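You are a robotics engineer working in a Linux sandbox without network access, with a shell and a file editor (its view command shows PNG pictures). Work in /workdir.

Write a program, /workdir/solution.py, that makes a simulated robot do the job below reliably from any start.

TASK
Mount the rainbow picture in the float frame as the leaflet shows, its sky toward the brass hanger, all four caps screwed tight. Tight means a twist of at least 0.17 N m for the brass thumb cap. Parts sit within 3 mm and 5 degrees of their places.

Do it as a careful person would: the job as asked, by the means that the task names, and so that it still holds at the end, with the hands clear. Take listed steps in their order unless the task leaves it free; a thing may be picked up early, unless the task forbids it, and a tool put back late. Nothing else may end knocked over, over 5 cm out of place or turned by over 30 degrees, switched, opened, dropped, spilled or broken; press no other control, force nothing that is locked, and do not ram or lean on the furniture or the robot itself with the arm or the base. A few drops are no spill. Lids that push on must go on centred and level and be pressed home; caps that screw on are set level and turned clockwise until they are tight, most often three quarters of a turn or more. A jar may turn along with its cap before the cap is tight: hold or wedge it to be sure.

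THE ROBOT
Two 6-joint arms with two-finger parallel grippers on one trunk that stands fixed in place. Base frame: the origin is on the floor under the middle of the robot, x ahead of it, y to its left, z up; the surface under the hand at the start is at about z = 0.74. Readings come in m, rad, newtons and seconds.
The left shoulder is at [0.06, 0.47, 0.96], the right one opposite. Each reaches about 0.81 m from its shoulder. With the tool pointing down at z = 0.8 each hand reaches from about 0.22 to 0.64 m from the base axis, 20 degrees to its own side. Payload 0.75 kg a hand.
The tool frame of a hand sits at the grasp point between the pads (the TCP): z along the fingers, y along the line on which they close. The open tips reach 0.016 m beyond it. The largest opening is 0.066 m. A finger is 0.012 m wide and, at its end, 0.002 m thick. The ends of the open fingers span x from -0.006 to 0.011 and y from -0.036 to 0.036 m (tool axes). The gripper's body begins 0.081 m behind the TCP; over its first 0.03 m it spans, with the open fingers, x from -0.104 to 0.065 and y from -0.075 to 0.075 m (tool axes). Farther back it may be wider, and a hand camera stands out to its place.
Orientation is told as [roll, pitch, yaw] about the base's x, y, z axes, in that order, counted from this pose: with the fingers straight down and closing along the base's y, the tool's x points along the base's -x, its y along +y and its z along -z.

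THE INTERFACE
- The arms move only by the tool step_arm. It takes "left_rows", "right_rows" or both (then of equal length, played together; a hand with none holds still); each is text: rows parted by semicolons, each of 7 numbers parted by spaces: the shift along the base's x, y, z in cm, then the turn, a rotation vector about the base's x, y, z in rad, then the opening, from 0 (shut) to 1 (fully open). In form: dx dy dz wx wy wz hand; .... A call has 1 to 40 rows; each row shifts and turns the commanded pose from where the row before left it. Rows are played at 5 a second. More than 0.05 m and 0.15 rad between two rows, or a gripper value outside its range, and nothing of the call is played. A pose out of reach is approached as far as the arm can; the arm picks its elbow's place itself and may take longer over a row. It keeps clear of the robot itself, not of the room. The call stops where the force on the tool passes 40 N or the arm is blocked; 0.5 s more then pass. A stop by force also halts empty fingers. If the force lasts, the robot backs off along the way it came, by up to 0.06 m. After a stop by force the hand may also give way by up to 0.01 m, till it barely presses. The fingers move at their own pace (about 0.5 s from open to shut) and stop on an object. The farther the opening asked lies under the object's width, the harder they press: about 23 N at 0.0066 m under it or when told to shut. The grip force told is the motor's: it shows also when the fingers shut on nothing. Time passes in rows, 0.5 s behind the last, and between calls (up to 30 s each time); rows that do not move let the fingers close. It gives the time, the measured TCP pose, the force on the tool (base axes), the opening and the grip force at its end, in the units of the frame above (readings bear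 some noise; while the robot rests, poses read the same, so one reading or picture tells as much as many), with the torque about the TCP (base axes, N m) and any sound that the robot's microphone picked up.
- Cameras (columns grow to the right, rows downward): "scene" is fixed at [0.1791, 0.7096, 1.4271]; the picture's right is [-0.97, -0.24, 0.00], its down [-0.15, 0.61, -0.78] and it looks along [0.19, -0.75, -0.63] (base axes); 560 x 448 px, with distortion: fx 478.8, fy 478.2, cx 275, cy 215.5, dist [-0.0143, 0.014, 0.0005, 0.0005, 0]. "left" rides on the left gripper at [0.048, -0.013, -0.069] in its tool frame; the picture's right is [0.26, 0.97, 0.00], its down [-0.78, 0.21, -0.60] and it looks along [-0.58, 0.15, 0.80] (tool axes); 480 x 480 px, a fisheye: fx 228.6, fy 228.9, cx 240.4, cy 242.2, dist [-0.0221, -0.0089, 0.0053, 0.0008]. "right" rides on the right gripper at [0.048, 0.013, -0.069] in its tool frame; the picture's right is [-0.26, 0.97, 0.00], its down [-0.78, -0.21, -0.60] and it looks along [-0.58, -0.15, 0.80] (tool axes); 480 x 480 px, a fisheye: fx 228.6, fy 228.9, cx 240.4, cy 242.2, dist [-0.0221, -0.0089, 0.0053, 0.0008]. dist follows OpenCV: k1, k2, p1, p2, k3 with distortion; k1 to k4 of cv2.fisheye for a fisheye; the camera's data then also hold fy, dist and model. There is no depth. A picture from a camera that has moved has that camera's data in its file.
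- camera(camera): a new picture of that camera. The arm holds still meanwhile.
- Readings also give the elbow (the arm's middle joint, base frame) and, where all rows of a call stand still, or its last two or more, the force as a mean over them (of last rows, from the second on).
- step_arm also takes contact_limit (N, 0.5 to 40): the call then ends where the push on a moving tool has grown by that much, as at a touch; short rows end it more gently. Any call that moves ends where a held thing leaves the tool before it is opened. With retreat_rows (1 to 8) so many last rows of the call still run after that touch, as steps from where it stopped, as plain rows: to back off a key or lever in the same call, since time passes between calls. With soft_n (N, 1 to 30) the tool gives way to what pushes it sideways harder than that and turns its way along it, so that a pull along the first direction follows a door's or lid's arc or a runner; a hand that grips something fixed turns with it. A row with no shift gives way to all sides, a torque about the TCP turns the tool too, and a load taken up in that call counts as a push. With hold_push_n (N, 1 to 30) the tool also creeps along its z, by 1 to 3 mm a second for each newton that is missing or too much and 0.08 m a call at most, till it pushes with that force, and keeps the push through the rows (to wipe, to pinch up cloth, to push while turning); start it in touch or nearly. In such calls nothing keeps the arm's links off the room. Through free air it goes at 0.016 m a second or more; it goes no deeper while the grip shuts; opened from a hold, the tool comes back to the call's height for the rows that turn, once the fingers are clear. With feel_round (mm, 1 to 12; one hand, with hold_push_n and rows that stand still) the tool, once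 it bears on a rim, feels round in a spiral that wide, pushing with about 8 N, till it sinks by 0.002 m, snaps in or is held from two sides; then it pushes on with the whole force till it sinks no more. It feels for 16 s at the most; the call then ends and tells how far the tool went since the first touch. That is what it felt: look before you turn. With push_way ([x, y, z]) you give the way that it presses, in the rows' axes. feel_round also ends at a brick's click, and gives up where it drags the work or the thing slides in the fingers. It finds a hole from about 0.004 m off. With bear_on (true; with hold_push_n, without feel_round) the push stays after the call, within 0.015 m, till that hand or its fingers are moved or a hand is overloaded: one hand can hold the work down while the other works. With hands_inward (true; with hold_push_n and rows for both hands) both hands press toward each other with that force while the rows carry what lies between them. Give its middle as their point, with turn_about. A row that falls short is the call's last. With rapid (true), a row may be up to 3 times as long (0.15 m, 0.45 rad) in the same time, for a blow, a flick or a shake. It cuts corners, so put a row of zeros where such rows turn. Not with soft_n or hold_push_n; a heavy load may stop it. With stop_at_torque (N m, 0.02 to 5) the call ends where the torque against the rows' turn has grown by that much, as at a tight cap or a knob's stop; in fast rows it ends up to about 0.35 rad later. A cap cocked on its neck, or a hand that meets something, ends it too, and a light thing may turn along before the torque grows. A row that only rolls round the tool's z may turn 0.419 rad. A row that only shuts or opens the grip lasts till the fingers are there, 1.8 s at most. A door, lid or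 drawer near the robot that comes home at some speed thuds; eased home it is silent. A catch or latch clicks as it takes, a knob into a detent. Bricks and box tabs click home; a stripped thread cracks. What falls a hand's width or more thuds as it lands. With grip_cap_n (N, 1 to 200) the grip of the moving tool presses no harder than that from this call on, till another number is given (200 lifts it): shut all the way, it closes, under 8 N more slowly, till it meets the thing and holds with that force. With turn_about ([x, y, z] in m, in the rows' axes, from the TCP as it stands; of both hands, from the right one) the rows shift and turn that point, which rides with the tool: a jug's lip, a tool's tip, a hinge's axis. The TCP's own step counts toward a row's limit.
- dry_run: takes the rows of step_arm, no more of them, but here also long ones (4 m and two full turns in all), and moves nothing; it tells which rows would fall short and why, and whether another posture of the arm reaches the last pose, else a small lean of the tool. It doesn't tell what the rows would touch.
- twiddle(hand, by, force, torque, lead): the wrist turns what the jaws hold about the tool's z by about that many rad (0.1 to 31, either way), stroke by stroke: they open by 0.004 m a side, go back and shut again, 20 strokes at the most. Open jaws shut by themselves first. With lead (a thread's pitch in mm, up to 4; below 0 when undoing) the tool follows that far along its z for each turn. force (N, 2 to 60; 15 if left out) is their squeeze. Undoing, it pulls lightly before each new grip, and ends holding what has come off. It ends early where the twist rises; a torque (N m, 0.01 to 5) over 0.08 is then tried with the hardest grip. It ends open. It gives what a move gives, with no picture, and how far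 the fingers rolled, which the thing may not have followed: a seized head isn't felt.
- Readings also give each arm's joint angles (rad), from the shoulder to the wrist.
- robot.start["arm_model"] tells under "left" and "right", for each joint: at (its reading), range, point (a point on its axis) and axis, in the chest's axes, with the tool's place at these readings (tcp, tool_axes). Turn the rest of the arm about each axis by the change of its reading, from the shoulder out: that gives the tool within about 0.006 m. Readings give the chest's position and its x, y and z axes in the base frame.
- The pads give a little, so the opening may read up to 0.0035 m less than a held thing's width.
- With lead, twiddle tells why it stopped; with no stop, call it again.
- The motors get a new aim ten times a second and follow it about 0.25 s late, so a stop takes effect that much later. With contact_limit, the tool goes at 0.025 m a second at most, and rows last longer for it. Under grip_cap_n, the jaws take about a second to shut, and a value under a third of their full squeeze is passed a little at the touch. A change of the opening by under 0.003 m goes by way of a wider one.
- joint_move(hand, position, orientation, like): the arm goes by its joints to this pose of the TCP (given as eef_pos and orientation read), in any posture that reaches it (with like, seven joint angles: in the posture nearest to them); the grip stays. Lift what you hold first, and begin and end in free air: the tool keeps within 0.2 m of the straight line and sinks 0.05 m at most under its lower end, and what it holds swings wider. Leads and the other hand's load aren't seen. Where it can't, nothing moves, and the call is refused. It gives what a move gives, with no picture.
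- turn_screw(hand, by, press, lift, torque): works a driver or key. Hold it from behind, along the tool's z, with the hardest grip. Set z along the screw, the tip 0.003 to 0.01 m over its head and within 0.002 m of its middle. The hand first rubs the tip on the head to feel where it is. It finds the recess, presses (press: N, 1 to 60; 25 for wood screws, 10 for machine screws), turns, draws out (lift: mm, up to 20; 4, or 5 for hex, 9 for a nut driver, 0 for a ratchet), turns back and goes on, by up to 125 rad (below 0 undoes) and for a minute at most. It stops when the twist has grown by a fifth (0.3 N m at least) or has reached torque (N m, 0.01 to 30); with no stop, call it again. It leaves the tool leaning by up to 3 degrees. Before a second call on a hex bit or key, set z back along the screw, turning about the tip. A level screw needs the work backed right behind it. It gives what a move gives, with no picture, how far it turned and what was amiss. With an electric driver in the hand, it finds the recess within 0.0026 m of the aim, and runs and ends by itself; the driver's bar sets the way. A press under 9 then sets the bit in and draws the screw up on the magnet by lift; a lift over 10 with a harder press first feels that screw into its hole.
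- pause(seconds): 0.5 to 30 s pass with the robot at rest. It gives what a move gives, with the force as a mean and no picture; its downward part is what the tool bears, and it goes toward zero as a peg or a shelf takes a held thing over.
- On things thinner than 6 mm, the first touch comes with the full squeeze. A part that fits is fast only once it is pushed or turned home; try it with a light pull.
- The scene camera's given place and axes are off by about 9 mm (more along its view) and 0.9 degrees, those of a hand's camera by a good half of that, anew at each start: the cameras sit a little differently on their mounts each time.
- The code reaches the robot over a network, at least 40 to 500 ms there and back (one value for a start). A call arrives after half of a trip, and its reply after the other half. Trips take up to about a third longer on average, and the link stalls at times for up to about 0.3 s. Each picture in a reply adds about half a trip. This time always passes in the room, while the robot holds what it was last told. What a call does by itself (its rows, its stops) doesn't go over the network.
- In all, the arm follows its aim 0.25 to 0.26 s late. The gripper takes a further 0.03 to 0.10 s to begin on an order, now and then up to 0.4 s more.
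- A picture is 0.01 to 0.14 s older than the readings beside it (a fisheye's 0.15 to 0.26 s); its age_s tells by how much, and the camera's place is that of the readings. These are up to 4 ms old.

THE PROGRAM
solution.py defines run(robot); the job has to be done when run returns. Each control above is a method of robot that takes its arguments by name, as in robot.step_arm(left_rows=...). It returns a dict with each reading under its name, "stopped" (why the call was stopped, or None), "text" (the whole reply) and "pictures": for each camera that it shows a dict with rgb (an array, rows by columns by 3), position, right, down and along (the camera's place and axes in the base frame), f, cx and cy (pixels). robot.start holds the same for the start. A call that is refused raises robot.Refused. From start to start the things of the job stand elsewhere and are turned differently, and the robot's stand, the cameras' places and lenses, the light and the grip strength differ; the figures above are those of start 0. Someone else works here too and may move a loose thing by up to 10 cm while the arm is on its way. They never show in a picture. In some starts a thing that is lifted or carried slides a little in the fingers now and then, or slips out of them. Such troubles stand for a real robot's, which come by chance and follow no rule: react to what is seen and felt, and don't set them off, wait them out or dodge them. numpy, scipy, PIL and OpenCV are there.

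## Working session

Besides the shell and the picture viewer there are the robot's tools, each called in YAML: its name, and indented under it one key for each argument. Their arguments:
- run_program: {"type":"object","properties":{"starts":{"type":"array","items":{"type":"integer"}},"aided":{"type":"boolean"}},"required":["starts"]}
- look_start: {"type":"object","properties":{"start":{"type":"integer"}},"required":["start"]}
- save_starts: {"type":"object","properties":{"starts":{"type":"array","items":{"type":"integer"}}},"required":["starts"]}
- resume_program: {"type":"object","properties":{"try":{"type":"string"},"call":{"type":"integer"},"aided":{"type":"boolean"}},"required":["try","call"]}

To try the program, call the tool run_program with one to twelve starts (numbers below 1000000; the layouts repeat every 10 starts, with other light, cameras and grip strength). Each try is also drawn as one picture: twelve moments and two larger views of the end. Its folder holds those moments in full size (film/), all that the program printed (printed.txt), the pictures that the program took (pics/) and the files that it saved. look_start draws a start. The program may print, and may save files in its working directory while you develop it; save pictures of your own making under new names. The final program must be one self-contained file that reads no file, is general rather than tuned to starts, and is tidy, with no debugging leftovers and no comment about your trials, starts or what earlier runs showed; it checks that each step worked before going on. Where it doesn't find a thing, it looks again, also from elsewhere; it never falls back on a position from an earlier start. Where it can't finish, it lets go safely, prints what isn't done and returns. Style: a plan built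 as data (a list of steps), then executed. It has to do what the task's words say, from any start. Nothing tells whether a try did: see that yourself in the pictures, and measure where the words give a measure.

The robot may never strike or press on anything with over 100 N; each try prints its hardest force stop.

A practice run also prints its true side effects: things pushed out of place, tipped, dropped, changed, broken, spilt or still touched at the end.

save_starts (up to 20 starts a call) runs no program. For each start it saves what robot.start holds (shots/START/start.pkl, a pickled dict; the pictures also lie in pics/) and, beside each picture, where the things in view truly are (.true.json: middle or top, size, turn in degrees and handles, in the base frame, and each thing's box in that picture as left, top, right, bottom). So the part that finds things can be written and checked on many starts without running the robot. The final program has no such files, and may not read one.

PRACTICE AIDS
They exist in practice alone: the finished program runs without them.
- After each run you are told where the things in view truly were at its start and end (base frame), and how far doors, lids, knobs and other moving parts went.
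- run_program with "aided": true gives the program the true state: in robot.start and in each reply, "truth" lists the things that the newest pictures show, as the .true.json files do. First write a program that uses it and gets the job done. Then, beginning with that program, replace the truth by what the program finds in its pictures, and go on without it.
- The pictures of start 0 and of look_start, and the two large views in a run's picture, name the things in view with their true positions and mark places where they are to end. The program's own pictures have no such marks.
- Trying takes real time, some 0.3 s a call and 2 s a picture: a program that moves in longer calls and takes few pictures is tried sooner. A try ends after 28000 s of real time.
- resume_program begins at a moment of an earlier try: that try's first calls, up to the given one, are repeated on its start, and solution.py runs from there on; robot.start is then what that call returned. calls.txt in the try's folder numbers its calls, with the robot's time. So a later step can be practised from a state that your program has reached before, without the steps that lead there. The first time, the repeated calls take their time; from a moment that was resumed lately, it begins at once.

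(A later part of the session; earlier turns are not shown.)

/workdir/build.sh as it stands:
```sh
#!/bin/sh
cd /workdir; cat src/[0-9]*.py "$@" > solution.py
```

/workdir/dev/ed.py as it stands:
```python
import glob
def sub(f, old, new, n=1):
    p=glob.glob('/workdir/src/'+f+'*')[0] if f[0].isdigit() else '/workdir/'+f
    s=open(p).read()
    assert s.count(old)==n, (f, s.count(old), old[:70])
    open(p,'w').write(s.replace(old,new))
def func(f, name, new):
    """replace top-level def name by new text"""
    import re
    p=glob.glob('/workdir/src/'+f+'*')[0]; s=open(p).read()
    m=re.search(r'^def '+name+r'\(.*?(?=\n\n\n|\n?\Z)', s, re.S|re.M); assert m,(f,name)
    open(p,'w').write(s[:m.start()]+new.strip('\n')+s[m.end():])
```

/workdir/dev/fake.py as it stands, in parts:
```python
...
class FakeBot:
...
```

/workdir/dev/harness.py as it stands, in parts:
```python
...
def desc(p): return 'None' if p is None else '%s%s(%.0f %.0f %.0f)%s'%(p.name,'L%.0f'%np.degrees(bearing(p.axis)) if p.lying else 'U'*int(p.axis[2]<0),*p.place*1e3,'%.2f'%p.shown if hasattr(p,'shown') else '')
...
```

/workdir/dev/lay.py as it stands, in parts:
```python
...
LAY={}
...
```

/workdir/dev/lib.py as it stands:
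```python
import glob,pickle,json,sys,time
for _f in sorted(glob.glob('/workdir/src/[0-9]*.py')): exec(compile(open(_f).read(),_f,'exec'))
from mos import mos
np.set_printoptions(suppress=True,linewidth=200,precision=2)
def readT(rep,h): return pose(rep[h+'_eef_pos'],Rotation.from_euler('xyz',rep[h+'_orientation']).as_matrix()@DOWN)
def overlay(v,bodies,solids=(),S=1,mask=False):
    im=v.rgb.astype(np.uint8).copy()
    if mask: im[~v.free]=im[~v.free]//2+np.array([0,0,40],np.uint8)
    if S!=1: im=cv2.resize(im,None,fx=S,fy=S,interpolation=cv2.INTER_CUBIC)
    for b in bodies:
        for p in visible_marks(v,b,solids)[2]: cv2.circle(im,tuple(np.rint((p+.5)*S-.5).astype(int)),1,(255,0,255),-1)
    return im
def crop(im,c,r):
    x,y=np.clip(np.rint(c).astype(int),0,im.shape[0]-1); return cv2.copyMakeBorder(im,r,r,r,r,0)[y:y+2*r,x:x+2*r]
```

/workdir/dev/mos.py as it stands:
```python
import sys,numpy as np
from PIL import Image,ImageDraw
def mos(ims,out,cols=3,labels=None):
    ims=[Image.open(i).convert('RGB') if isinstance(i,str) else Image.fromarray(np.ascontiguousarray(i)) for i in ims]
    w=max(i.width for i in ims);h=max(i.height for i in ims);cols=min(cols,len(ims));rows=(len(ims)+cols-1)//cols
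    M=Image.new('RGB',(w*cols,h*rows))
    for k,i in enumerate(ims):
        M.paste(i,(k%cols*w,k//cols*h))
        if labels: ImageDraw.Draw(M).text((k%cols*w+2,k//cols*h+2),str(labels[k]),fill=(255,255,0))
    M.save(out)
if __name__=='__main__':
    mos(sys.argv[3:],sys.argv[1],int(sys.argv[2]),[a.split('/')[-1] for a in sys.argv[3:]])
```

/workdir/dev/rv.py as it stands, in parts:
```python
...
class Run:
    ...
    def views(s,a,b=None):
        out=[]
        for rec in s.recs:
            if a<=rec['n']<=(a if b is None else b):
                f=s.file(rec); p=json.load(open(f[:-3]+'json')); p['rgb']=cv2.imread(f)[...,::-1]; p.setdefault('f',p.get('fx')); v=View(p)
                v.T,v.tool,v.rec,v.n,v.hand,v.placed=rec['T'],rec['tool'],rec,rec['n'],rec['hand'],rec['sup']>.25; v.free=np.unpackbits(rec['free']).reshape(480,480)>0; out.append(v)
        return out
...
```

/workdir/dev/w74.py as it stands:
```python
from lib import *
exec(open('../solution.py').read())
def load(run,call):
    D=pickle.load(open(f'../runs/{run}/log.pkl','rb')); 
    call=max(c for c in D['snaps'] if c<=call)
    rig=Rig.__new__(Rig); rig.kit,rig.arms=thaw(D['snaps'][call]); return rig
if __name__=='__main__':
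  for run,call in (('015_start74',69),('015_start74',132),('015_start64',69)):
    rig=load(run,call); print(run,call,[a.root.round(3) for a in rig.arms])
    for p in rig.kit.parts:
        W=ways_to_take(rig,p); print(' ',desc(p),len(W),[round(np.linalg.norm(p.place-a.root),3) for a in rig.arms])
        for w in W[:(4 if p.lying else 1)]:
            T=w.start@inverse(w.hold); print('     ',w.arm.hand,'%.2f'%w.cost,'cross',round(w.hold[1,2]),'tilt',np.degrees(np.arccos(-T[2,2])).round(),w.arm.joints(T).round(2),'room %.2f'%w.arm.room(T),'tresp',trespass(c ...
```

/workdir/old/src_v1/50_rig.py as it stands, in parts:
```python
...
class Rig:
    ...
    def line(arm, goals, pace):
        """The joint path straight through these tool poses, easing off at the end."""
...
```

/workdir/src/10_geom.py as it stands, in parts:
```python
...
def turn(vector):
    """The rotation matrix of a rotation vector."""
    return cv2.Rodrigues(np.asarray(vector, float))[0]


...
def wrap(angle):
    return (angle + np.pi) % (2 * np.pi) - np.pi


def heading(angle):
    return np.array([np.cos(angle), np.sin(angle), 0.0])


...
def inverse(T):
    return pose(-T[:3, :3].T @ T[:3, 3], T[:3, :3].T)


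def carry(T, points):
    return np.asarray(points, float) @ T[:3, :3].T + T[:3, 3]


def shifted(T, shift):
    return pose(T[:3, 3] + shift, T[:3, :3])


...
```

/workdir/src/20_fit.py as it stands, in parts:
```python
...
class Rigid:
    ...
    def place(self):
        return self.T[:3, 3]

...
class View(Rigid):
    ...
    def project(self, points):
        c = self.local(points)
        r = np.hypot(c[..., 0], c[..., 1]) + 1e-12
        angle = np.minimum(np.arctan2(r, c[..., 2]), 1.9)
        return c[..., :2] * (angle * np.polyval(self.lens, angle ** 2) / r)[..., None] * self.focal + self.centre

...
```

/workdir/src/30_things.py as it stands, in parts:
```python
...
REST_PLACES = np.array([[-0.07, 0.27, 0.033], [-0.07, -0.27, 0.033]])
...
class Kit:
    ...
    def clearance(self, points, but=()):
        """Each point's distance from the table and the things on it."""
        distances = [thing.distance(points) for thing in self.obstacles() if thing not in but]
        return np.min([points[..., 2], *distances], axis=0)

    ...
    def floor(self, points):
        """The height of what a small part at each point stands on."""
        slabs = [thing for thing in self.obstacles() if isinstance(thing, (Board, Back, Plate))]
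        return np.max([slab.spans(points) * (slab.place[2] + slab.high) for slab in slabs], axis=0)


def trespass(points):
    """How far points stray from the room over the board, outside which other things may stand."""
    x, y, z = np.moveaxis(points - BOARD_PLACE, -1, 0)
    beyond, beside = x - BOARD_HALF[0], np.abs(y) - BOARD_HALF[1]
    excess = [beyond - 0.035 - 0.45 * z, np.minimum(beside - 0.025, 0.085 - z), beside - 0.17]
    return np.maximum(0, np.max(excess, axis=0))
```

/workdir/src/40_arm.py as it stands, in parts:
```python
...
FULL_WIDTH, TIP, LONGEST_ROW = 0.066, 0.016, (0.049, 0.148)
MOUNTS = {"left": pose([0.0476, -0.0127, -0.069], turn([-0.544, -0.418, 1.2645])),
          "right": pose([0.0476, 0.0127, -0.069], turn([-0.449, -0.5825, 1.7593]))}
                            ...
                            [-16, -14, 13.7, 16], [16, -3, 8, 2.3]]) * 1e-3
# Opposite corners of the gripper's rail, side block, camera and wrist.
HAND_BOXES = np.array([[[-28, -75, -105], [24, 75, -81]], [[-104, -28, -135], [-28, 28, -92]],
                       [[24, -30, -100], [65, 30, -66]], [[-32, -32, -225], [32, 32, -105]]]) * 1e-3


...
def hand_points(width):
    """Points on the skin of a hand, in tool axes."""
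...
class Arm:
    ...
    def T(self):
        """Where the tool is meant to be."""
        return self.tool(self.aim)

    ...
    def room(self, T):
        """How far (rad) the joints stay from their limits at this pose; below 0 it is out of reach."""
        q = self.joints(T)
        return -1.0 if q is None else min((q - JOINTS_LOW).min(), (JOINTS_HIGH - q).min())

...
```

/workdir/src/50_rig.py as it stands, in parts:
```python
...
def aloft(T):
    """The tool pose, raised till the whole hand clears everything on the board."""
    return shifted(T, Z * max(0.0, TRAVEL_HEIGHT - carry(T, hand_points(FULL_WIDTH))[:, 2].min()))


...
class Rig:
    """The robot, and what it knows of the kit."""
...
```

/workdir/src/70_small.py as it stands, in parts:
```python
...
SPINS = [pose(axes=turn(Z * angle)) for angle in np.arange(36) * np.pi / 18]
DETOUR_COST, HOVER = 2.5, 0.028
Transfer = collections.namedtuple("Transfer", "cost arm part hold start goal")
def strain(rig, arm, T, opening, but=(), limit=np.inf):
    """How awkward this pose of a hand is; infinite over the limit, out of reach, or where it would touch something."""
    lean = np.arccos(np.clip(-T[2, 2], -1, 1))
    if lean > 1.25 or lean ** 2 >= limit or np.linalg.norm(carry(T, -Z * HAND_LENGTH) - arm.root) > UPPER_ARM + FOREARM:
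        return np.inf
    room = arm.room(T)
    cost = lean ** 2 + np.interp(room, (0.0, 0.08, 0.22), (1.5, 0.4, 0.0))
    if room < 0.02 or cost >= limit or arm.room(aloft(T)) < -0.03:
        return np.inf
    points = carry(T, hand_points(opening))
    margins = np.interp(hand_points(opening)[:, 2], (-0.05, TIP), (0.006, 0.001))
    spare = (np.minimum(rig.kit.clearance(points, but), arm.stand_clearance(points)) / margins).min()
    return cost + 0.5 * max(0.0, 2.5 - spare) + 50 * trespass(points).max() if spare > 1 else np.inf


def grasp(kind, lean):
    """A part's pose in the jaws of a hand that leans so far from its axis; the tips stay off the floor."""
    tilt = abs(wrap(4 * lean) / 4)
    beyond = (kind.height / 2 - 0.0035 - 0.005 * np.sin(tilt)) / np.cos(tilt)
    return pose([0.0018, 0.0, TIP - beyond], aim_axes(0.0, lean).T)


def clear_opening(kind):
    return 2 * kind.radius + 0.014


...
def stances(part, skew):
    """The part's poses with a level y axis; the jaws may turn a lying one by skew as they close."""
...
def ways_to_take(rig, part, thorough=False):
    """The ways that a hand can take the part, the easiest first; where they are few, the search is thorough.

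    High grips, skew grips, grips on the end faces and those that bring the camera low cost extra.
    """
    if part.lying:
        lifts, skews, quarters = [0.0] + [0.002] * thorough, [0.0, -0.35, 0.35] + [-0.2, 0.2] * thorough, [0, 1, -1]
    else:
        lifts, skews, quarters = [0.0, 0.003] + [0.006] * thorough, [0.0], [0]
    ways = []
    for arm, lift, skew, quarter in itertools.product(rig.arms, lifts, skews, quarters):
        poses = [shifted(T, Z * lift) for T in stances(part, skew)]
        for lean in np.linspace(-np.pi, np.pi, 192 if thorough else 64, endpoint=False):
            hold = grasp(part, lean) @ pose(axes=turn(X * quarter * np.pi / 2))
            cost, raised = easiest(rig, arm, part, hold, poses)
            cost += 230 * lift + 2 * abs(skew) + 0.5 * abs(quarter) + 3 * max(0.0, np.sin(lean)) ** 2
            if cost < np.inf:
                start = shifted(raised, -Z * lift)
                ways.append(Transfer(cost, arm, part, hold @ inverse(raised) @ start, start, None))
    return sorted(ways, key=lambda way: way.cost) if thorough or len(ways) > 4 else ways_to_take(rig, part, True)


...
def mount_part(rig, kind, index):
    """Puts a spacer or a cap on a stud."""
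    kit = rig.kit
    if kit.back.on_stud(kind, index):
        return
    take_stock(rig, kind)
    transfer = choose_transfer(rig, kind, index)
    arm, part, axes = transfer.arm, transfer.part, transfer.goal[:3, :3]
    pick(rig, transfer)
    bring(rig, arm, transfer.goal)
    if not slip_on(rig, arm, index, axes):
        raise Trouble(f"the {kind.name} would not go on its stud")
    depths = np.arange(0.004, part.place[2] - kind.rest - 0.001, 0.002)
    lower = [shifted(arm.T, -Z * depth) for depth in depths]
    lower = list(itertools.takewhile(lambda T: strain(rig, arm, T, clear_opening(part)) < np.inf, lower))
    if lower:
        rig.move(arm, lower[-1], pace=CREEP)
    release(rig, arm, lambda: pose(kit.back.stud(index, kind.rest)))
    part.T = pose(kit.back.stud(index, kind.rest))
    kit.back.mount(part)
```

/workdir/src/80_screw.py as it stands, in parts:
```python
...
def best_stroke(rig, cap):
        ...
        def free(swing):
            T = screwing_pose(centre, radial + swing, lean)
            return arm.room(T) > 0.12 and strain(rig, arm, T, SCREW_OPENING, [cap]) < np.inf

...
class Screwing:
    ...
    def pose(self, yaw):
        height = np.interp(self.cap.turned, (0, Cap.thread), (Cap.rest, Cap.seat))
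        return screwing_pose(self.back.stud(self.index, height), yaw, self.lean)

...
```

View /workdir/runs/017_start84/film.png

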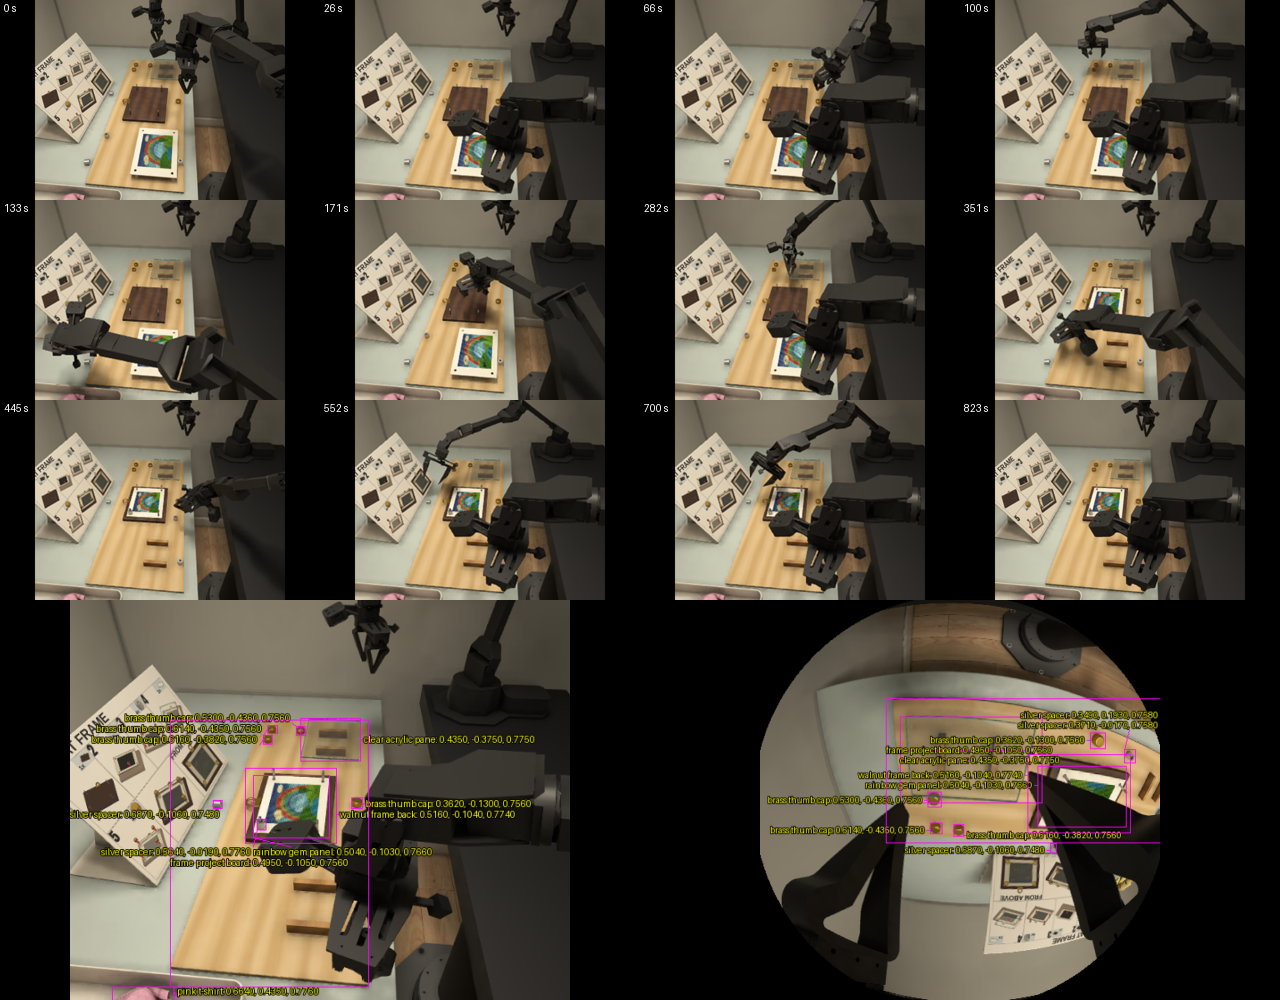

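```bash
cd /workdir/dev && sed -n 1,60p ../runs/017_start84/out.txt | cut -c1-220 | grep -v 'close\|plate' ; cat > w84.py <<'EOF'
from w74 import *
rig=load('017_start84',int(sys.argv[1]))
p=min(rig.kit.parts,key=lambda p:np.linalg.norm(p.place-(.182,0,0))); print(desc(p))
arm=rig.arms[1]; print(arm.root)
H=hand_points(.032)
def which(h): return 'fing' if h[2]>-.065 else 'cam' if h[0]>.0241 else 'side' if h[0]<-.0281 else 'rail' if abs(h[1])>.033 else 'wrist'
rows=[]
for skew in np.arange(-.7,.71,.1):
  for q in (0,1,-1):
    for i,T0 in enumerate(stances(p,skew)):
        for lean in np.linspace(-np.pi,np.pi,192,endpoint=False):
            hold=grasp(p,lean)@pose(axes=turn(X*q*np.pi/2)); T=T0@inverse(hold)
            if -T[2,2]<.2: continue
            r=arm.room(T)
            if r<0.0: continue
            P=carry(T,H); c=rig.kit.clearance(P,[p]); m=np.interp(H[:,2],(-.05,TIP),(.006,.001)); k=(c-m).argmin()
            rows.append((round((c-m)[k]*1e3,1),round(skew,1),q,round(np.degrees(np.arccos(-T[2,2]))),round(r,2),which(H[k]),np.int32(P[k]*1e3),round(arm.room(aloft(T)),2)))
rows.sort(key=lambda r:-r[0]); seen=set()
for r in rows:
    if (r[1],r[2]) not in seen: seen.add((r[1],r[2])); print(*r)
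EOF
python w84.py 95 | head -30
```

```text
0  == find the frame t=0 [0.0 0.0] 0.00 T(0 0 34 y-90 t0)
0  == find the parts t=0 [0.1 0.7] -0.04 T(0 0 34 y-90 t0)
32   hollow 1 [-0.4 -0.3 -0.4]
32  inspect cap(-143 -26 16)0.77 -> cap(-144 -24 16)0.73 T(-143 -25 16 y175 t0)
38   hollow 1 [0.2 -0.3 -0.4]
38  inspect cap(109 -331 16)0.75 -> cap(109 -330 16)0.69 T(109 -330 16 y-131 t0)
44   hollow 1 [0.1 -0.3 -0.6]
44  inspect cap(111 -278 16)0.73 -> cap(111 -277 16)0.72 T(111 -277 16 y-53 t0)
50   hollow 1 [0.0 -0.4 -0.5]
50  inspect cap(26 -331 16)0.67 -> cap(25 -331 16)0.67 T(25 -331 16 y124 t0)
57  inspect spacerL9(170 322 9)0.66 -> spacerL10(170 322 9)0.71 T(170 321 8 y-79 t90)
64  inspect spacerL0(186 -65 9)0.55 -> spacerL1(186 -64 9)0.62 T(186 -64 8 y-89 t90)
64  parts spacer(-156 298 18)0.83 spacer(131 206 18)0.77 cap(-144 -24 16)0.73 cap(109 -330 16)0.69 cap(111 -277 16)0.72 cap(25 -331 16)0.67 spacerL10(170 322 9)0.71 spacerL1(186 -64 9)0.62
64  == check which way the picture lies t=162 [-1.2 0.9] -0.08 T(0 0 34 y-90 t0)
69   lop 0.85
69   lop -0.66
69  == make room for the picture t=173 [-0.3 -0.8] -0.09 T(0 0 34 y-90 t0)
69  pick spacerL1(186 -64 9)0.62 right cost 4.25 lean -49
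72   refit pick 0.05 [182.4 -61.8 9.0] T(182 -4 8 y-90 t90) sup 0.79
72  LOST spacerL0(182 -62 9)0.62 was no longer in its place 32.00 T(182 -4 8 y-90 t90)
85  inspect spacerL-2(182 -1 9)0.59 -> spacerL-1(182 -1 9)0.65 T(182 -1 8 y-89 t90)
85  parts spacer(-156 298 18)0.83 spacer(131 206 18)0.77 cap(-144 -24 16)0.73 cap(109 -330 16)0.69 cap(111 -277 16)0.72 cap(25 -331 16)0.67 spacerL10(170 322 9)0.71 spacerL-1(182 -1 9)0.65
85  TROUBLE a spacer was no longer in its place
88  == mount the picture t=250 [-0.8 -0.7] 0.06 T(0 0 34 y-90 t0)
107   lifted 3.70 T(-69 239 109 y-89 t12)
118  hook_on True []
121  let_down True 
123  == seat the picture t=331 [-0.1 0.4] 0.10 T(0 0 34 y-90 t0)
126  == put on the top left spacer t=333 [-0.0 0.5] 0.10 T(0 0 34 y-90 t0)
126  pick spacer(131 206 18)0.77 left cost 1.20 lean -39
129   refit pick 0.76 [130.5 207.1 18.0] T(131 206 18 y81 t0) sup 0.87
131   refit pick 0.74 [130.6 207.1 18.0] T(131 206 18 y81 t0) sup 0.86
133   refit pick 0.74 [130.7 207.1 18.0] T(131 206 18 y81 t0) sup 0.86
135   refit pick 0.71 [130.7 207.1 18.0] T(131 206 18 y81 t0) sup 0.86
137   refit pick 0.73 [130.8 207.2 18.0] T(131 206 18 y81 t0) sup 0.86
138   caught 16.40 [0.8 -0.0 -1.3]
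141   load bring 0.64 0.61 [0.2 -0.1 -0.5 0.5] at [57.2 83.9 80.8] T(57 83 80 y91 t1) sup 0.87
143   load steer 0.65 0.64 [0.2 -0.1 -0.4 1.7] at [60.0 88.4 70.2] T(60 88 70 y91 t1) sup 0.87
145   load steer 0.65 0.69 [0.2 -0.1 -0.5 1.9] at [61.5 84.8 75.9] T(61 84 76 y91 t0) sup 0.87
147   load steer 0.64 0.63 [0.2 -0.1 -0.4 1.0] at [60.8 84.8 73.8] T(61 84 74 y91 t1) sup 0.87
149   load slip_on 0.61 0.59 [0.3 0.2 0.1 -1.6] at [61.5 83.8 64.9] T(61 84 66 y88 t3) sup 0.87
151   load steer 0.61 0.61 [0.4 0.2 0.0 1.2] at [59.6 87.2 71.3] T(59 87 72 y87 t3) sup 0.87
153   load slip_on 0.63 0.62 [0.4 0.1 -0.0 1.9] at [62.5 84.1 65.3] T(62 84 66 y87 t3) sup 0.87
155   load steer 0.62 0.63 [0.5 0.2 -0.2 0.9] at [58.1 84.4 67.3] T(57 84 68 y87 t4) sup 0.88
157   load steer 0.60 0.61 [0.3 0.2 0.1 1.2] at [61.6 86.8 75.8] T(61 87 77 y87 t3) sup 0.87
159   load steer 0.60 0.58 [0.4 0.1 -0.0 0.5] at [58.2 85.6 74.2] T(57 85 75 y87 t3) sup 0.88
161   load slip_on 0.64 0.63 [0.4 0.1 -0.0 1.6] at [60.9 84.7 65.0] T(60 84 66 y87 t3) sup 0.87
163   load steer 0.62 0.68 [0.3 0.1 -0.0 -0.3] at [60.3 90.4 73.5] T(59 90 75 y87 t3) sup 0.87
165   load steer 0.59 0.65 [0.3 0.2 0.0 -0.4] at [59.3 88.5 75.1] T(58 88 76 y87 t4) sup 0.88
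spacerL-1(182 -1 9)0.65
[-0.45 -0.36  0.22]
-7.3 0.7 0 51 0.03 cam [ 84 -42  10] 0.21
-7.4 0.5 0 51 0.04 cam [ 85 -17  20] 0.18
-7.4 0.6 0 51 0.04 cam [ 88 -27  20] 0.19
-9.1 0.2 0 56 0.0 cam [ 60 -54  19] 0.2
-9.1 0.3 0 56 0.03 cam [ 66 -66  19] 0.15
-9.5 0.4 0 45 0.0 side [ 23 -35  18] 0.1
```

```bash
cd /workdir && ./build.sh && cd dev && cat lay.py | head -20; cat fake.py | head -30; cat > mc.py <<'EOF'
from fake import *
from lay import LAY
def setup(n):
    O,things=LAY[n]; rig=Rig(FakeBot(n))
    for a in rig.arms: a.base=pose(-O); a.mount_known=True
    for k,p in zip((Panel,Pane),REST_PLACES): q=k(pose(p)); rig.kit.known[k]=q; rig.kit.plates.append(q)
    for nm,c,y,ti,_ in things:
        k=Spacer if 'spacer' in nm else Cap if 'cap' in nm else None
        if k:
            c=c.copy(); c[2]=rig.kit.floor(c)+(k.radius if ti>45 else k.height/2); rig.kit.parts.append(k(pose(c,turn(Z*np.radians(y+90))@turn(Y*np.pi/2) if ti>45 else None)))
    return O,rig
def anyway(rig,part):
    if part.lying: lifts,skews,quarters=[0.002],[0,-.35,.35,-.2,.2],[0,1,-1]
    else: lifts,skews,quarters=[.006],[0],[0]
    for lean in sorted(np.linspace(-np.pi,np.pi,192,endpoint=False),key=lambda l:abs(wrap(4*l))):
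        for arm,lift,skew,q in itertools.product(rig.arms,lifts,skews,quarters):
            hold=inverse(grasp(part,lean)@pose(axes=turn(X*q*np.pi/2)))
            for T in stances(part,skew):
                if strain(rig,arm,shifted(T,Z*lift)@hold,clear_opening(part),[part])<np.inf: return True
    return False
if __name__=='__main__':
  for n in map(int,sys.argv[1:]):
    O,rig=setup(n); kit=rig.kit
    for p in kit.parts:
        T0=p.T; f0=kit.floor(p.place); r0=np.linalg.norm((p.place+O)[:2]); ok=[]; bad=[]
        for d in (.06,.09):
          for a in np.arange(12)*np.pi/6+d*9:
            p.T=shifted(T0,heading(a)*d); r=np.linalg.norm((p.place+O)[:2])
            if r>max(r0+.025,.66) or any(kit.floor(p.place+heading(b)*.012)!=f0 for b in np.arange(4)*1.57): continue
            if kit.clearance(p.place[None]+Z*.005,[p,kit.board]).clip(max=1)[0]<min(.02,p.place[2]+.004) or p.place[1]>.42: continue
            (ok if anyway(rig,p) else bad).append(tuple(np.int32(p.place[:2]*1e3).tolist()))
        p.T=T0
        if bad: print(n,p.name,'L'*int(p.lying),np.int32(p.place[:2]*1e3),'r %.3f'%r0,len(ok),bad,flush=True)
EOF
(OMP_NUM_THREADS=1 timeout 560 python mc.py 0 1 2 3 4 > mc1.txt 2>&1 &  OMP_NUM_THREADS=1 timeout 560 python mc.py 5 6 7 8 9 > mc2.txt 2>&1; wait); cat mc1.txt mc2.txt
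```

```text
from lib import *
LAY={}
for s in range(10):
    T={}
    for ss in (s,s+10):
      for f in glob.glob(f'../shots/{ss}/pics/*.true.json'):
        for t in json.load(open(f))['things']:
            if not any(k[0]==t['name'] and np.abs(np.subtract(k[1],t['centre'])).max()<.004 for k in T): T[t['name'],tuple(t['centre'])]=t
    O=np.array([k[1] for k in T if 'board' in k[0]][0])*(1,1,0)+(.01,0,.74)
    LAY[s]=(O,[(t['name'],np.array(t['centre'])-O,t.get('yaw'),t.get('tilt'),t.get('size')) for t in T.values()])
    if __name__=='__main__':
        print(s,O[:2]*1e3)
        for n in ('spacer','cap','leaflet','basket'):
            print('   ',n,[(*(c[:2]*1e3).round().astype(int).tolist(),*([y,ti] if ti or n in('leaflet','basket') else [])) for nm,c,y,ti,_ in LAY[s][1] if n in nm])
        print('   ',{nm for nm,*_ in LAY[s][1]}-{'silver spacer','brass thumb cap','float frame leaflet','frame project board','walnut frame back','clear acrylic pane','rainbow gem panel'})
# kinematic stand-in to catch exceptions before a real run
from lib import *
class FakeBot:
    Refused=type('Refused',(Exception,),{})
    def __init__(s,n):
        s.start=pickle.load(open(f'../shots/{n}/start.pkl','rb')); s.r={k:v for k,v in s.start.items()}; s.q={h:np.delete(s.r[h+'_joint angles'],2) for h in HANDS}; s.C={}; s.r['time']=0
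        s.start['truth']=json.load(open(f'../shots/{n}/pics/000_right.true.json'))['things']
        for h in HANDS: a=Arm(h); a.aim=s.q[h]; s.C[h]=a.command()
    def step_arm(s,**k):
        s.r['text']=''; s.r['stopped']=None
        for h in HANDS:
            rows=k.get(h+'_rows','').split(';'); assert len(rows)<=40
            if not rows[0]: continue
            for row in rows:
                v=np.array(row.split(),float); assert np.linalg.norm(v[:3])<5 and np.linalg.norm(v[3:6])<.15 and 0<=v[6]<=1,v
                s.C[h]=nudged(s.C[h],np.r_[v[:3]/100,v[3:6]]); q=backward(h,s.C[h],s.q[h]); a,b=gravity_levers(h,q); q=q+a*(0,.027,.035,.07,.07,0)+b*(0,.038,0,0,0,0)
                if np.abs(q).max()>3.04 or not .1<q[4]<2.2: print('LIMIT',h,q)
                s.q[h]=np.clip(s.q[h],q-DEAD_BAND,q+DEAD_BAND)
            T=forward(h,s.q[h]); s.r.update({h+'_eef_pos':T[:3,3],h+'_orientation':Rotation.from_matrix(T[:3,:3]@DOWN).as_euler('xyz'),h+'_joint angles':np.insert(s.q[h],2,0),h+'_gripper_width':v[6]*.066}); n=len(rows)
        s.r['time']+=.8+.2*n; return dict(s.r)
    def camera(s,camera):
        p=dict(s.start['pictures'][camera]); T=forward(camera,s.q[camera])@MOUNTS[camera]; p.update(rgb=p['rgb']*0,position=T[:3,3],right=T[:3,0],down=T[:3,1],along=T[:3,2]); return {'pictures':{camera:p}}
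if __name__=='__main__':
    exec(open('../solution.py').read())
    for n in sys.argv[1:]: b=FakeBot(int(n)); run(b); print(n,b.r['time'])
0 cap  [176  67] r 0.582 10 [(236, 67)]
3 spacer  [170 227] r 0.630 2 [(201, 176), (196, 141)]
4 spacer L [170 322] r 0.709 3 [(195, 235)]
4 spacer L [185 -64] r 0.711 2 [(215, -11), (185, -4), (207, 23)]
8 cap  [166 -94] r 0.687 1 [(195, -41), (165, -34), (187, -6)]
```

```bash
cd /workdir/dev && cat rv.py; python - <<'EOF'
from lib import *
import json
im=cv2.imread('../start0/pics/000_scene.png'); print(im.shape)
fs=sorted(glob.glob('../runs/017_start84/film/*')); print(fs[:20])
a=[cv2.imread(f) for f in fs]; print(a[0].shape)
EOF
```

```text
# loader of recorded views of a harness run
from lib import *
import os
class Run:
    def __init__(s,name):
        s.d=glob.glob('/workdir/runs/'+name)[-1]; P=pickle.load(open(s.d+'/log.pkl','rb')); s.log,s.recs,s.O=P['log'],P['views'],P['O']
        s.cams=[i for i,(n,k,r) in enumerate(s.log) if n=='camera']
    def file(s,rec):
        if rec['n']==0 or s.log[rec['n']][0]!='camera': return s.d+'/pics/000_%s.png'%rec['hand']
        fs=sorted([f for f in glob.glob(s.d+'/pics/*.png') if not os.path.basename(f).startswith('000_')],key=lambda f:int(os.path.basename(f).split('_')[0]))
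        assert len(fs)==len(s.cams),(len(fs),len(s.cams)); return fs[s.cams.index(rec['n'])]
    def views(s,a,b=None):
        out=[]
        for rec in s.recs:
            if a<=rec['n']<=(a if b is None else b):
                f=s.file(rec); p=json.load(open(f[:-3]+'json')); p['rgb']=cv2.imread(f)[...,::-1]; p.setdefault('f',p.get('fx')); v=View(p)
                v.T,v.tool,v.rec,v.n,v.hand,v.placed=rec['T'],rec['tool'],rec,rec['n'],rec['hand'],rec['sup']>.25; v.free=np.unpackbits(rec['free']).reshape(480,480)>0; out.append(v)
        return out
    def kit(s,v,plates=True):
        k=Kit(); k.back.T=v.rec['back']
        if plates: k.plates=[Panel(pose(REST_PLACES[0])),Pane(pose(REST_PLACES[1]))]
        return k
(448, 560, 3)
['../runs/017_start84/film/00_0s.png', '../runs/017_start84/film/01_26s.png', '../runs/017_start84/film/02_66s.png', '../runs/017_start84/film/03_100s.png', '../runs/017_start84/film/04_133s.png', '../runs/017_start84/film/05_171s.png', '../runs/017_start84/film/06_282s.png', '../runs/017_start84/film/07_351s.png', '../runs/017_start84/film/08_445s.png', '../runs/017_start84/film/09_552s.png', '../runs/017_start84/film/10_700s.png', '../runs/017_start84/film/11_823s.png']
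(400, 640, 3)
```

```bash
cd /workdir/dev && cat > hb.py <<'EOF'
from rv import *
R=Run('017_start83'); out=[]
# pairs of consecutive views of both hands
pairs=[(a,b) for a,b in zip(R.recs,R.recs[1:]) if a['hand']!=b['hand'] and b['n']==a['n']+1 and a['n']>0]
print([(a['n']) for a,b in pairs])
for a,b in pairs[:2]:
  for v,o in ((a,b),(b,a)):
    V=R.views(v['n'])[0]; c=V.project(carry(o['tool'],[0,0,-.08])); x0,y0=np.clip(c-80,0,320).astype(int)
    im=cv2.resize(np.uint8(255*(V.rgb[y0:y0+160,x0:x0+160,::-1]/255)**.5),None,fx=4,fy=4,interpolation=cv2.INTER_CUBIC)
    for box,col in zip(HAND_BOXES[:3],((0,0,255),(0,255,0),(255,255,0))):
        C=np.array(list(itertools.product(*box.T))); P=(V.project(carry(o['tool'],C))-(x0,y0)+.5)*4
        for i,j in itertools.combinations(range(8),2):
            if (C[i]!=C[j]).sum()==1: cv2.line(im,tuple(np.int32(P[i]).tolist()),tuple(np.int32(P[j]).tolist()),col,1)
    out.append(im)
cv2.imwrite('a.png',np.vstack([np.hstack(out[:2]),np.hstack(out[2:])]))
EOF
python hb.py
```

```text
[82, 87, 218, 234, 239]
```

View /workdir/dev/a.png

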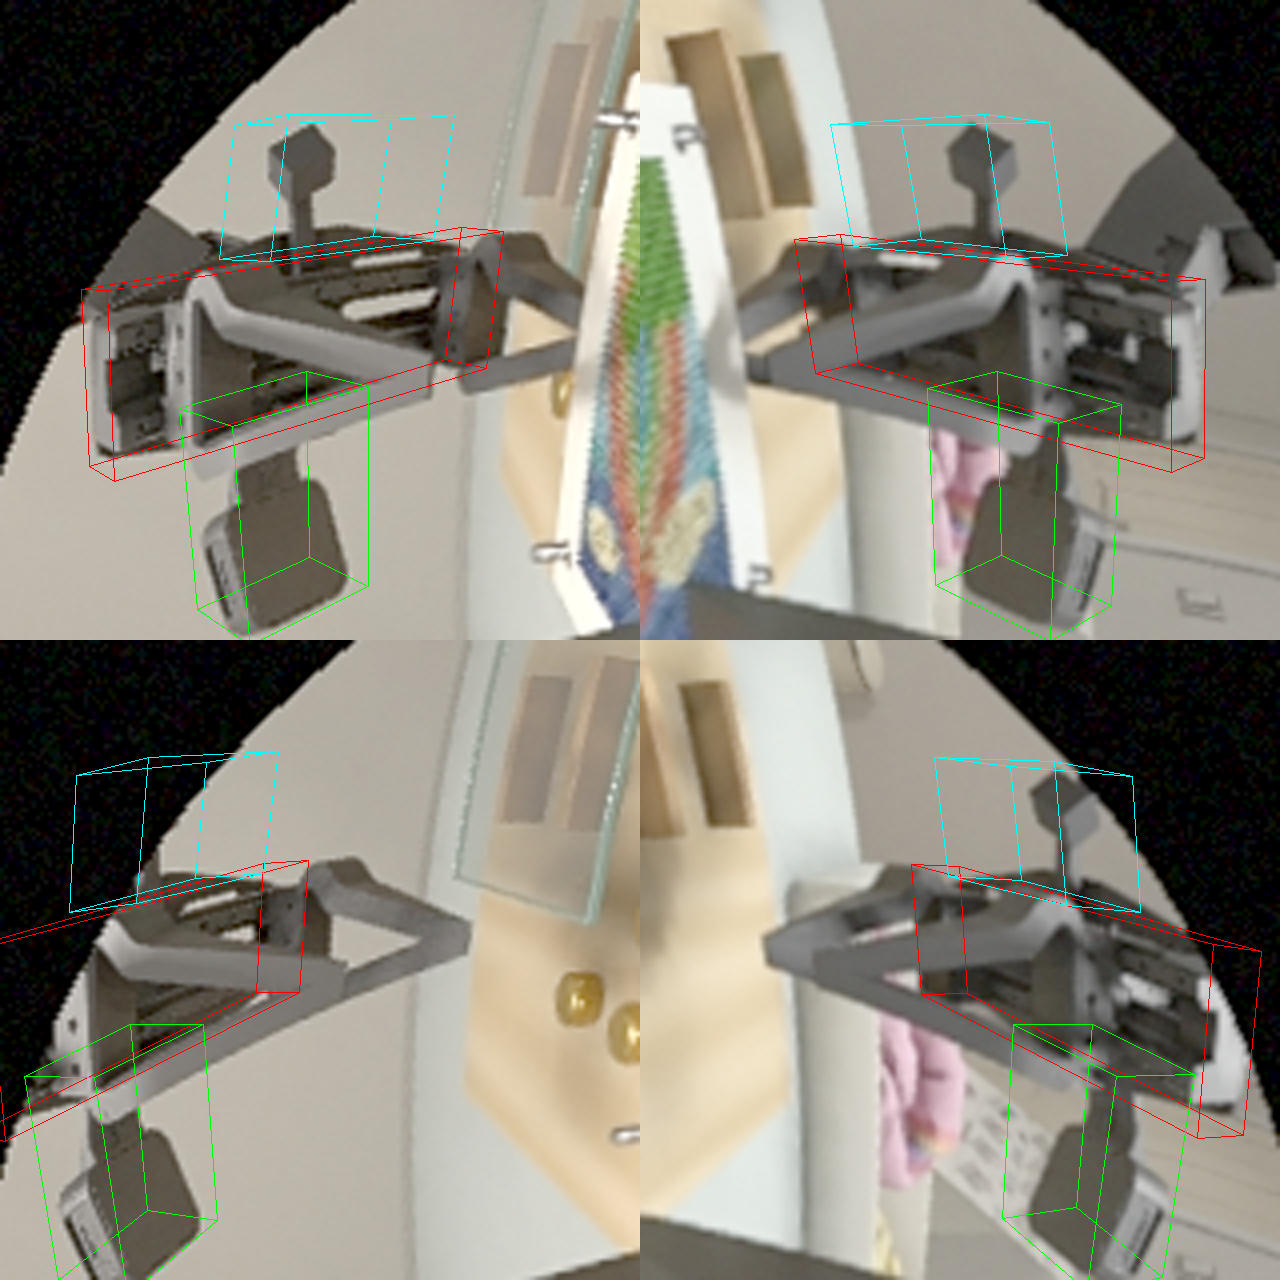

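```bash
cd /workdir/dev && python - <<'EOF'
import glob,collections
for b in ('015','016','017'):
    C=collections.Counter(); H=[]
    for d in sorted(glob.glob('../runs/%s_*'%b)):
        n=0; h=''
        for l in open(d+'/out.txt'):
            if 'load slip_on' in l: n+=1
            if ' slip_on True' in l or ' slip_on False' in l:
                C[n]+=1
                if n>3: print(d,l.strip(),n,last)
                n=0
            if l.split()[1:2]==['pick']: last=l.strip()
            if 'hook_on' in l: h+='H' if 'True' in l else 'h'
            if 'let_down' in l: h+='L ' if 'True' in l else 'l'
        H.append(d.split('start')[1]+':'+h)
    print(b,sorted(C.items())); print(*H)
EOF
grep -A12 LOST ../runs/011_start53/out.txt | cut -c1-150 | head -30
cat > hb.py <<'EOF'
from rv import *
out=[]
for run in ('017_start83','017_start87','017_start81'):
  R=Run(run)
  a,b=[(a,b) for a,b in zip(R.recs,R.recs[1:]) if a['hand']!=b['hand'] and b['n']==a['n']+1 and a['n']>0][0]
  for v,o in ((a,b),(b,a)):
    V=R.views(v['n'])[0]; c=V.project(carry(o['tool'],[.05,0,-.08])); x0,y0=np.clip(c-25,0,430).astype(int)
    im=cv2.resize(np.uint8(255*(V.rgb[y0:y0+50,x0:x0+50,::-1]/255)**.5),None,fx=7,fy=7,interpolation=cv2.INTER_CUBIC)
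    C=np.array(list(itertools.product((-7,7),(-7,7),(-17,-3))))*1e-3; P=(V.project(carry(o['tool']@MOUNTS[o['hand']],C))-(x0,y0)+.5)*7
    for i,j in itertools.combinations(range(8),2):
        if (C[i]!=C[j]).sum()==1: cv2.line(im,tuple(np.int32(P[i]).tolist()),tuple(np.int32(P[j]).tolist()),(255,255,0),1)
    out.append(im)
print(carry(MOUNTS['right'],C).round(4)*1e3)
cv2.imwrite('a.png',np.vstack([np.hstack(out[:3]),np.hstack(out[3:])]))
EOF
python hb.py
```

```text
../runs/015_start66 133  slip_on True 4 103  pick spacerL5(171 250 9)0.55 left cost 1.25 lean -51
../runs/015_start67 367  slip_on True 4 333  pick cap(34 -274 16)0.76 right cost 0.00 lean -0
015 [(1, 67), (2, 15), (3, 5), (4, 2)]
60:HlL HlL  61:HlL HllHlL  62:HlL hHlL  63:HlL HlL  64:HlL HlL  65:HlL HlL  66:HlL HlL  67:HlL HlL  68:HlL HlL  69:HlL HlL  74:HlL  78:hHlL HlL 
../runs/016_start64 160  slip_on True 7 116  pick spacerL10(170 322 9)0.64 left cost 1.77 lean -51
../runs/016_start64 210  slip_on True 5 168  pick spacerL-0(-135 91 18)0.61 right cost 1.23 lean -45
../runs/016_start79 174  slip_on True 4 141  pick spacer(125 251 18)0.86 left cost 0.04 lean -6
016 [(1, 76), (2, 11), (3, 2), (4, 1), (5, 1), (7, 1)]
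53:hhhhhhhhhhhhhhHlL HlL  64:HlL HlL  70:HllHlL HlL  71:HlL hHlL  72:hHlL HlL  73:HlL HlL  74:HlL HlL  75:HlL hhhhhhhhhhhhhHllh 76:hhhhhHlL HlL  77:hHlL HlL  79:hhHL HL  88:hHlL HlL 
../runs/017_start80 662  slip_on True 5 618  pick cap(234 -304 8)0.69 right cost 2.96 lean -11
../runs/017_start84 167  slip_on True 4 126  pick spacer(131 206 18)0.77 left cost 1.20 lean -39
../runs/017_start86 403  slip_on True 4 371  pick cap(59 -257 16)0.75 right cost 0.00 lean -0
../runs/017_start98 319  slip_on True 4 277  pick cap(-133 59 16)0.73 left cost 0.57 lean -28
017 [(1, 73), (2, 12), (4, 3), (5, 1)]
103:hHlL HlL  80:HlL HlL  81:HlL HlL  82:HlL HlL  83:HlL HllHlL  84:HlL  85:hHlL HlL  86:HlL HlL  87:HlL HlL  89:hHlL HlL  95:HlL HllHlL  98:HlL HlL 
158  LOST spacer(170 231 9)0.71 was no longer in its place 31.40 T(199 178 9 y127 t0)
171  inspect spacer(199 178 9)0.59 -> spacerU(199 179 9)0.58 T(199 178 9 y127 t0)
171  parts cap(164 -119 8)0.73 cap(46 -213 16)0.74 cap(1 -145 16)0.75 cap(47 -155 16)0.75 spacer(-131 53 18)0.72 spacerU(199 179 9)0.58
171  TROUBLE a spacer was no longer in its place
174  pick spacer(-131 53 18)0.72 right cost 0.00 lean -0
176   refit pick 0.54 [-130.9 53.3 18.0] T(-131 53 18 y-130 t0) sup 0.77
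178   refit pick 0.47 [-131.2 53.6 18.0] T(-131 53 18 y-130 t0) sup 0.70
180   refit pick 0.57 [-130.5 53.1 18.0] T(-131 53 18 y-130 t0) sup 0.62
181   caught 16.70 [-0.3 -0.0 0.2]
183   load bring 0.59 0.61 [-0.3 -0.1 -0.0 4.2] at [-62.8 79.5 79.5] T(-63 80 80 y-129 t1) sup 0.74 F [-5.5 -6.9 2.7]
185   load steer 0.55 0.55 [-0.2 -0.1 -0.1 4.2] at [-57.7 86.0 75.0] T(-58 86 76 y-130 t1) sup 0.75 F [-0.8 -2.5 3.2]
187   load steer 0.54 0.56 [-0.2 -0.1 -0.2 4.1] at [-59.6 84.9 73.1] T(-61 84 72 y-130 t1) sup 0.74 F [-3.8 -4.1 1.9]
189   load slip_on 0.56 0.55 [-0.3 -0.1 -0.1 4.5] at [-58.7 85.4 64.7] T(-60 86 66 y-130 t0) sup 0.75 F [2.3 2.3 11.4]
[[ 64.6  10.  -78.5]
 [ 56.6   7.8 -67.2]
 [ 53.8   7.1 -86.8]
 [ 45.7   5.  -75.6]
 [ 61.   23.5 -78.5]
 [ 53.   21.4 -67.2]
 [ 50.2  20.6 -86.8]
 [ 42.1  18.5 -75.6]]
```

View /workdir/dev/a.png

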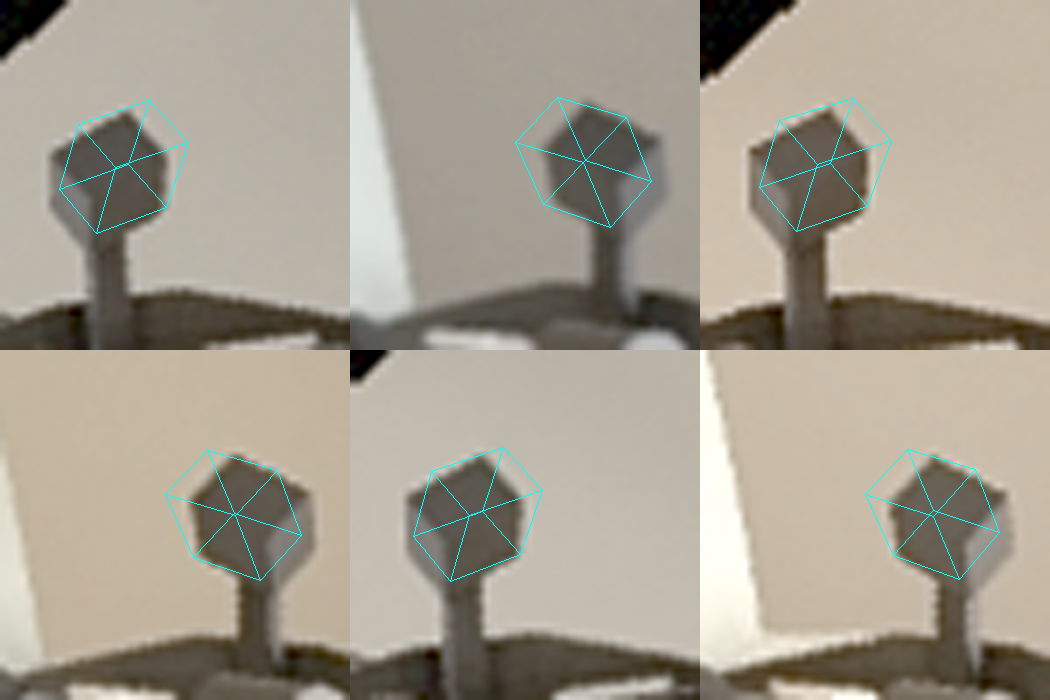

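```bash
cd /workdir/dev && python - <<'EOF'
from ed import *
sub('40','''# Opposite corners of the gripper's rail, side block, camera and wrist.
HAND_BOXES = np.array([[[-28, -75, -105], [24, 75, -81]], [[-104, -28, -135], [-28, 28, -92]],
                       [[24, -30, -100], [65, 30, -66]], [[-32, -32, -225], [32, 32, -105]]]) * 1e-3
''','''# Opposite corners of the gripper's rail, side block, camera (front and top) and wrist.
HAND_BOXES = np.array([[[-28, -75, -105], [24, 75, -81]], [[-104, -28, -135], [-28, 28, -92]],
                       [[24, -24, -95], [56, 24, -69]], [[56, -24, -95], [65, 24, -79]],
                       [[-32, -32, -225], [32, 32, -105]]]) * 1e-3
''')
sub('70','if room < 0.02 or cost','if room < 0 or cost')
EOF
cd ..; ./build.sh; cd dev; cat > mc2.py <<'EOF'
from mc import *
cases={0:[((176,67),[(236,67)])],3:[((170,227),[(201,176),(196,141),(199,178),(190,178)])],4:[((170,322),[(195,235)]),((185,-64),[(215,-11),(185,-4),(182,-1),(207,23),(170,0)])],8:[((166,-94),[(195,-41),(165,-34),(187,-6),(180,-30)])]}
for n in map(int,sys.argv[1:]):
    O,rig=setup(n)
    for c,qs in cases[n]:
        p=min(rig.kit.parts,key=lambda p:np.linalg.norm(p.place[:2]*1e3-c)); T0=p.T
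        for q in qs:
            p.T=T0.copy(); p.T[:2,3]=np.array(q)*1e-3; t=time.time(); W=ways_to_take(rig,p)
            print(n,p.name,q,round(min(np.linalg.norm((p.place-a.root)[:2]) for a in rig.arms),3),len(W),[(round(float(w.cost),1),round(np.degrees(np.arccos(-(w.start@inverse(w.hold))[2,2]))),round(float(w.arm.room(w.start@inverse(w.hold))),3)) for w in W[:3]],round(time.time()-t),flush=True)
        p.T=T0
EOF
(OMP_NUM_THREADS=1 python mc2.py 0 3 8 > mc1.txt 2>&1 &  OMP_NUM_THREADS=1  python mc2.py 4 > mc2.txt 2>&1; wait); cat mc1.txt mc2.txt
```

```text
0 cap (236, 67) 0.74 7 [(7.7, 51, 0.001), (8.0, 51, 0.009), (8.3, 51, 0.016)] 1
3 spacer (201, 176) 0.746 0 [] 2
3 spacer (196, 141) 0.746 0 [] 2
3 spacer (199, 178) 0.743 0 [] 2
3 spacer (190, 178) 0.736 20 [(3.2, 49, 0.001), (3.4, 51, 0.012), (3.6, 49, 0.008)] 2
8 cap (195, -41) 0.741 0 [] 1
8 cap (165, -34) 0.719 0 [] 2
8 cap (187, -6) 0.753 0 [] 1
8 cap (180, -30) 0.734 3 [(5.2, 47, 0.015), (5.7, 47, 0.022), (5.7, 45, 0.005)] 1
4 spacer (195, 235) 0.725 2 [(4.6, 49, 0.011), (5.9, 49, 0.011)] 1
4 spacer (215, -11) 0.749 0 [] 1
4 spacer (185, -4) 0.726 2 [(4.1, 43, 0.003), (5.7, 43, 0.003)] 2
4 spacer (182, -1) 0.725 2 [(3.9, 43, 0.009), (5.5, 43, 0.009)] 2
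4 spacer (207, 23) 0.759 0 [] 1
4 spacer (170, 0) 0.715 22 [(2.7, 43, 0.058), (2.8, 41, 0.041), (2.9, 41, 0.004)] 2
```

```bash
cd /workdir/dev && python - <<'EOF'
from ed import *
sub('70','DETOUR_COST, HOVER = 2.5, 0.028','DETOUR_COST, SQUEEZE_COST, HOVER = 2.5, 10.0, 0.028')
sub('70','''    return cost + 0.5 * max(0.0, 2.5 - spare) + 50 * trespass(points).max() if spare > 1 else np.inf
''','''    cost += 0.5 * max(0.0, 2.5 - spare) + 50 * trespass(points).max()
    return cost if spare > 1 else cost + SQUEEZE_COST * (2 - spare) if spare > 0.3 else np.inf
''')
sub('70','[0.0, 0.003] + [0.006] * thorough','[0.0, 0.003] + [0.006, 0.008] * thorough')
sub('70','''    return sorted(ways, key=lambda way: way.cost) if thorough or len(ways) > 4 else ways_to_take(rig, part, True)
''','''    if thorough or sum(way.cost < SQUEEZE_COST for way in ways) > 4:
        return sorted(ways, key=lambda way: way.cost)
    return ways_to_take(rig, part, True)
''')
sub('70','strain(rig, arm, T, clear_opening(part)) < np.inf, lower))','strain(rig, arm, T, clear_opening(part)) < SQUEEZE_COST, lower))')
sub('80','[cap]) < np.inf','[cap]) < SQUEEZE_COST')
EOF
cd ..; ./build.sh; cd dev; (OMP_NUM_THREADS=1 python mc2.py 0 3 8 > mc1.txt 2>&1 &  OMP_NUM_THREADS=1  python mc2.py 4 > mc2.txt 2>&1; wait); cat mc1.txt mc2.txt
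```

```text
0 cap (236, 67) 0.74 15 [(7.7, 51, 0.001), (8.0, 51, 0.009), (8.3, 51, 0.016)] 1
3 spacer (201, 176) 0.746 0 [] 3
3 spacer (196, 141) 0.746 0 [] 3
3 spacer (199, 178) 0.743 4 [(5.3, 52, 0.003), (5.6, 54, 0.004), (7.2, 52, 0.003)] 3
3 spacer (190, 178) 0.736 44 [(3.2, 49, 0.001), (3.4, 51, 0.012), (3.6, 49, 0.008)] 3
8 cap (195, -41) 0.741 7 [(7.2, 49, 0.0), (20.7, 51, 0.013), (22.1, 52, 0.002)] 1
8 cap (165, -34) 0.719 31 [(3.9, 41, 0.016), (4.0, 43, 0.035), (5.3, 45, 0.043)] 2
8 cap (187, -6) 0.753 0 [] 1
8 cap (180, -30) 0.734 11 [(5.2, 47, 0.015), (5.7, 47, 0.022), (5.7, 45, 0.005)] 2
4 spacer (195, 235) 0.725 10 [(4.6, 49, 0.011), (5.9, 49, 0.011), (16.3, 49, 0.006)] 1
4 spacer (215, -11) 0.749 0 [] 1
4 spacer (185, -4) 0.726 6 [(4.1, 43, 0.003), (5.7, 43, 0.003), (16.1, 45, 0.022)] 2
4 spacer (182, -1) 0.725 8 [(3.9, 43, 0.009), (5.5, 43, 0.009), (13.9, 43, 0.004)] 2
4 spacer (207, 23) 0.759 0 [] 1
4 spacer (170, 0) 0.715 44 [(2.7, 43, 0.058), (2.8, 41, 0.041), (2.9, 41, 0.004)] 2
```

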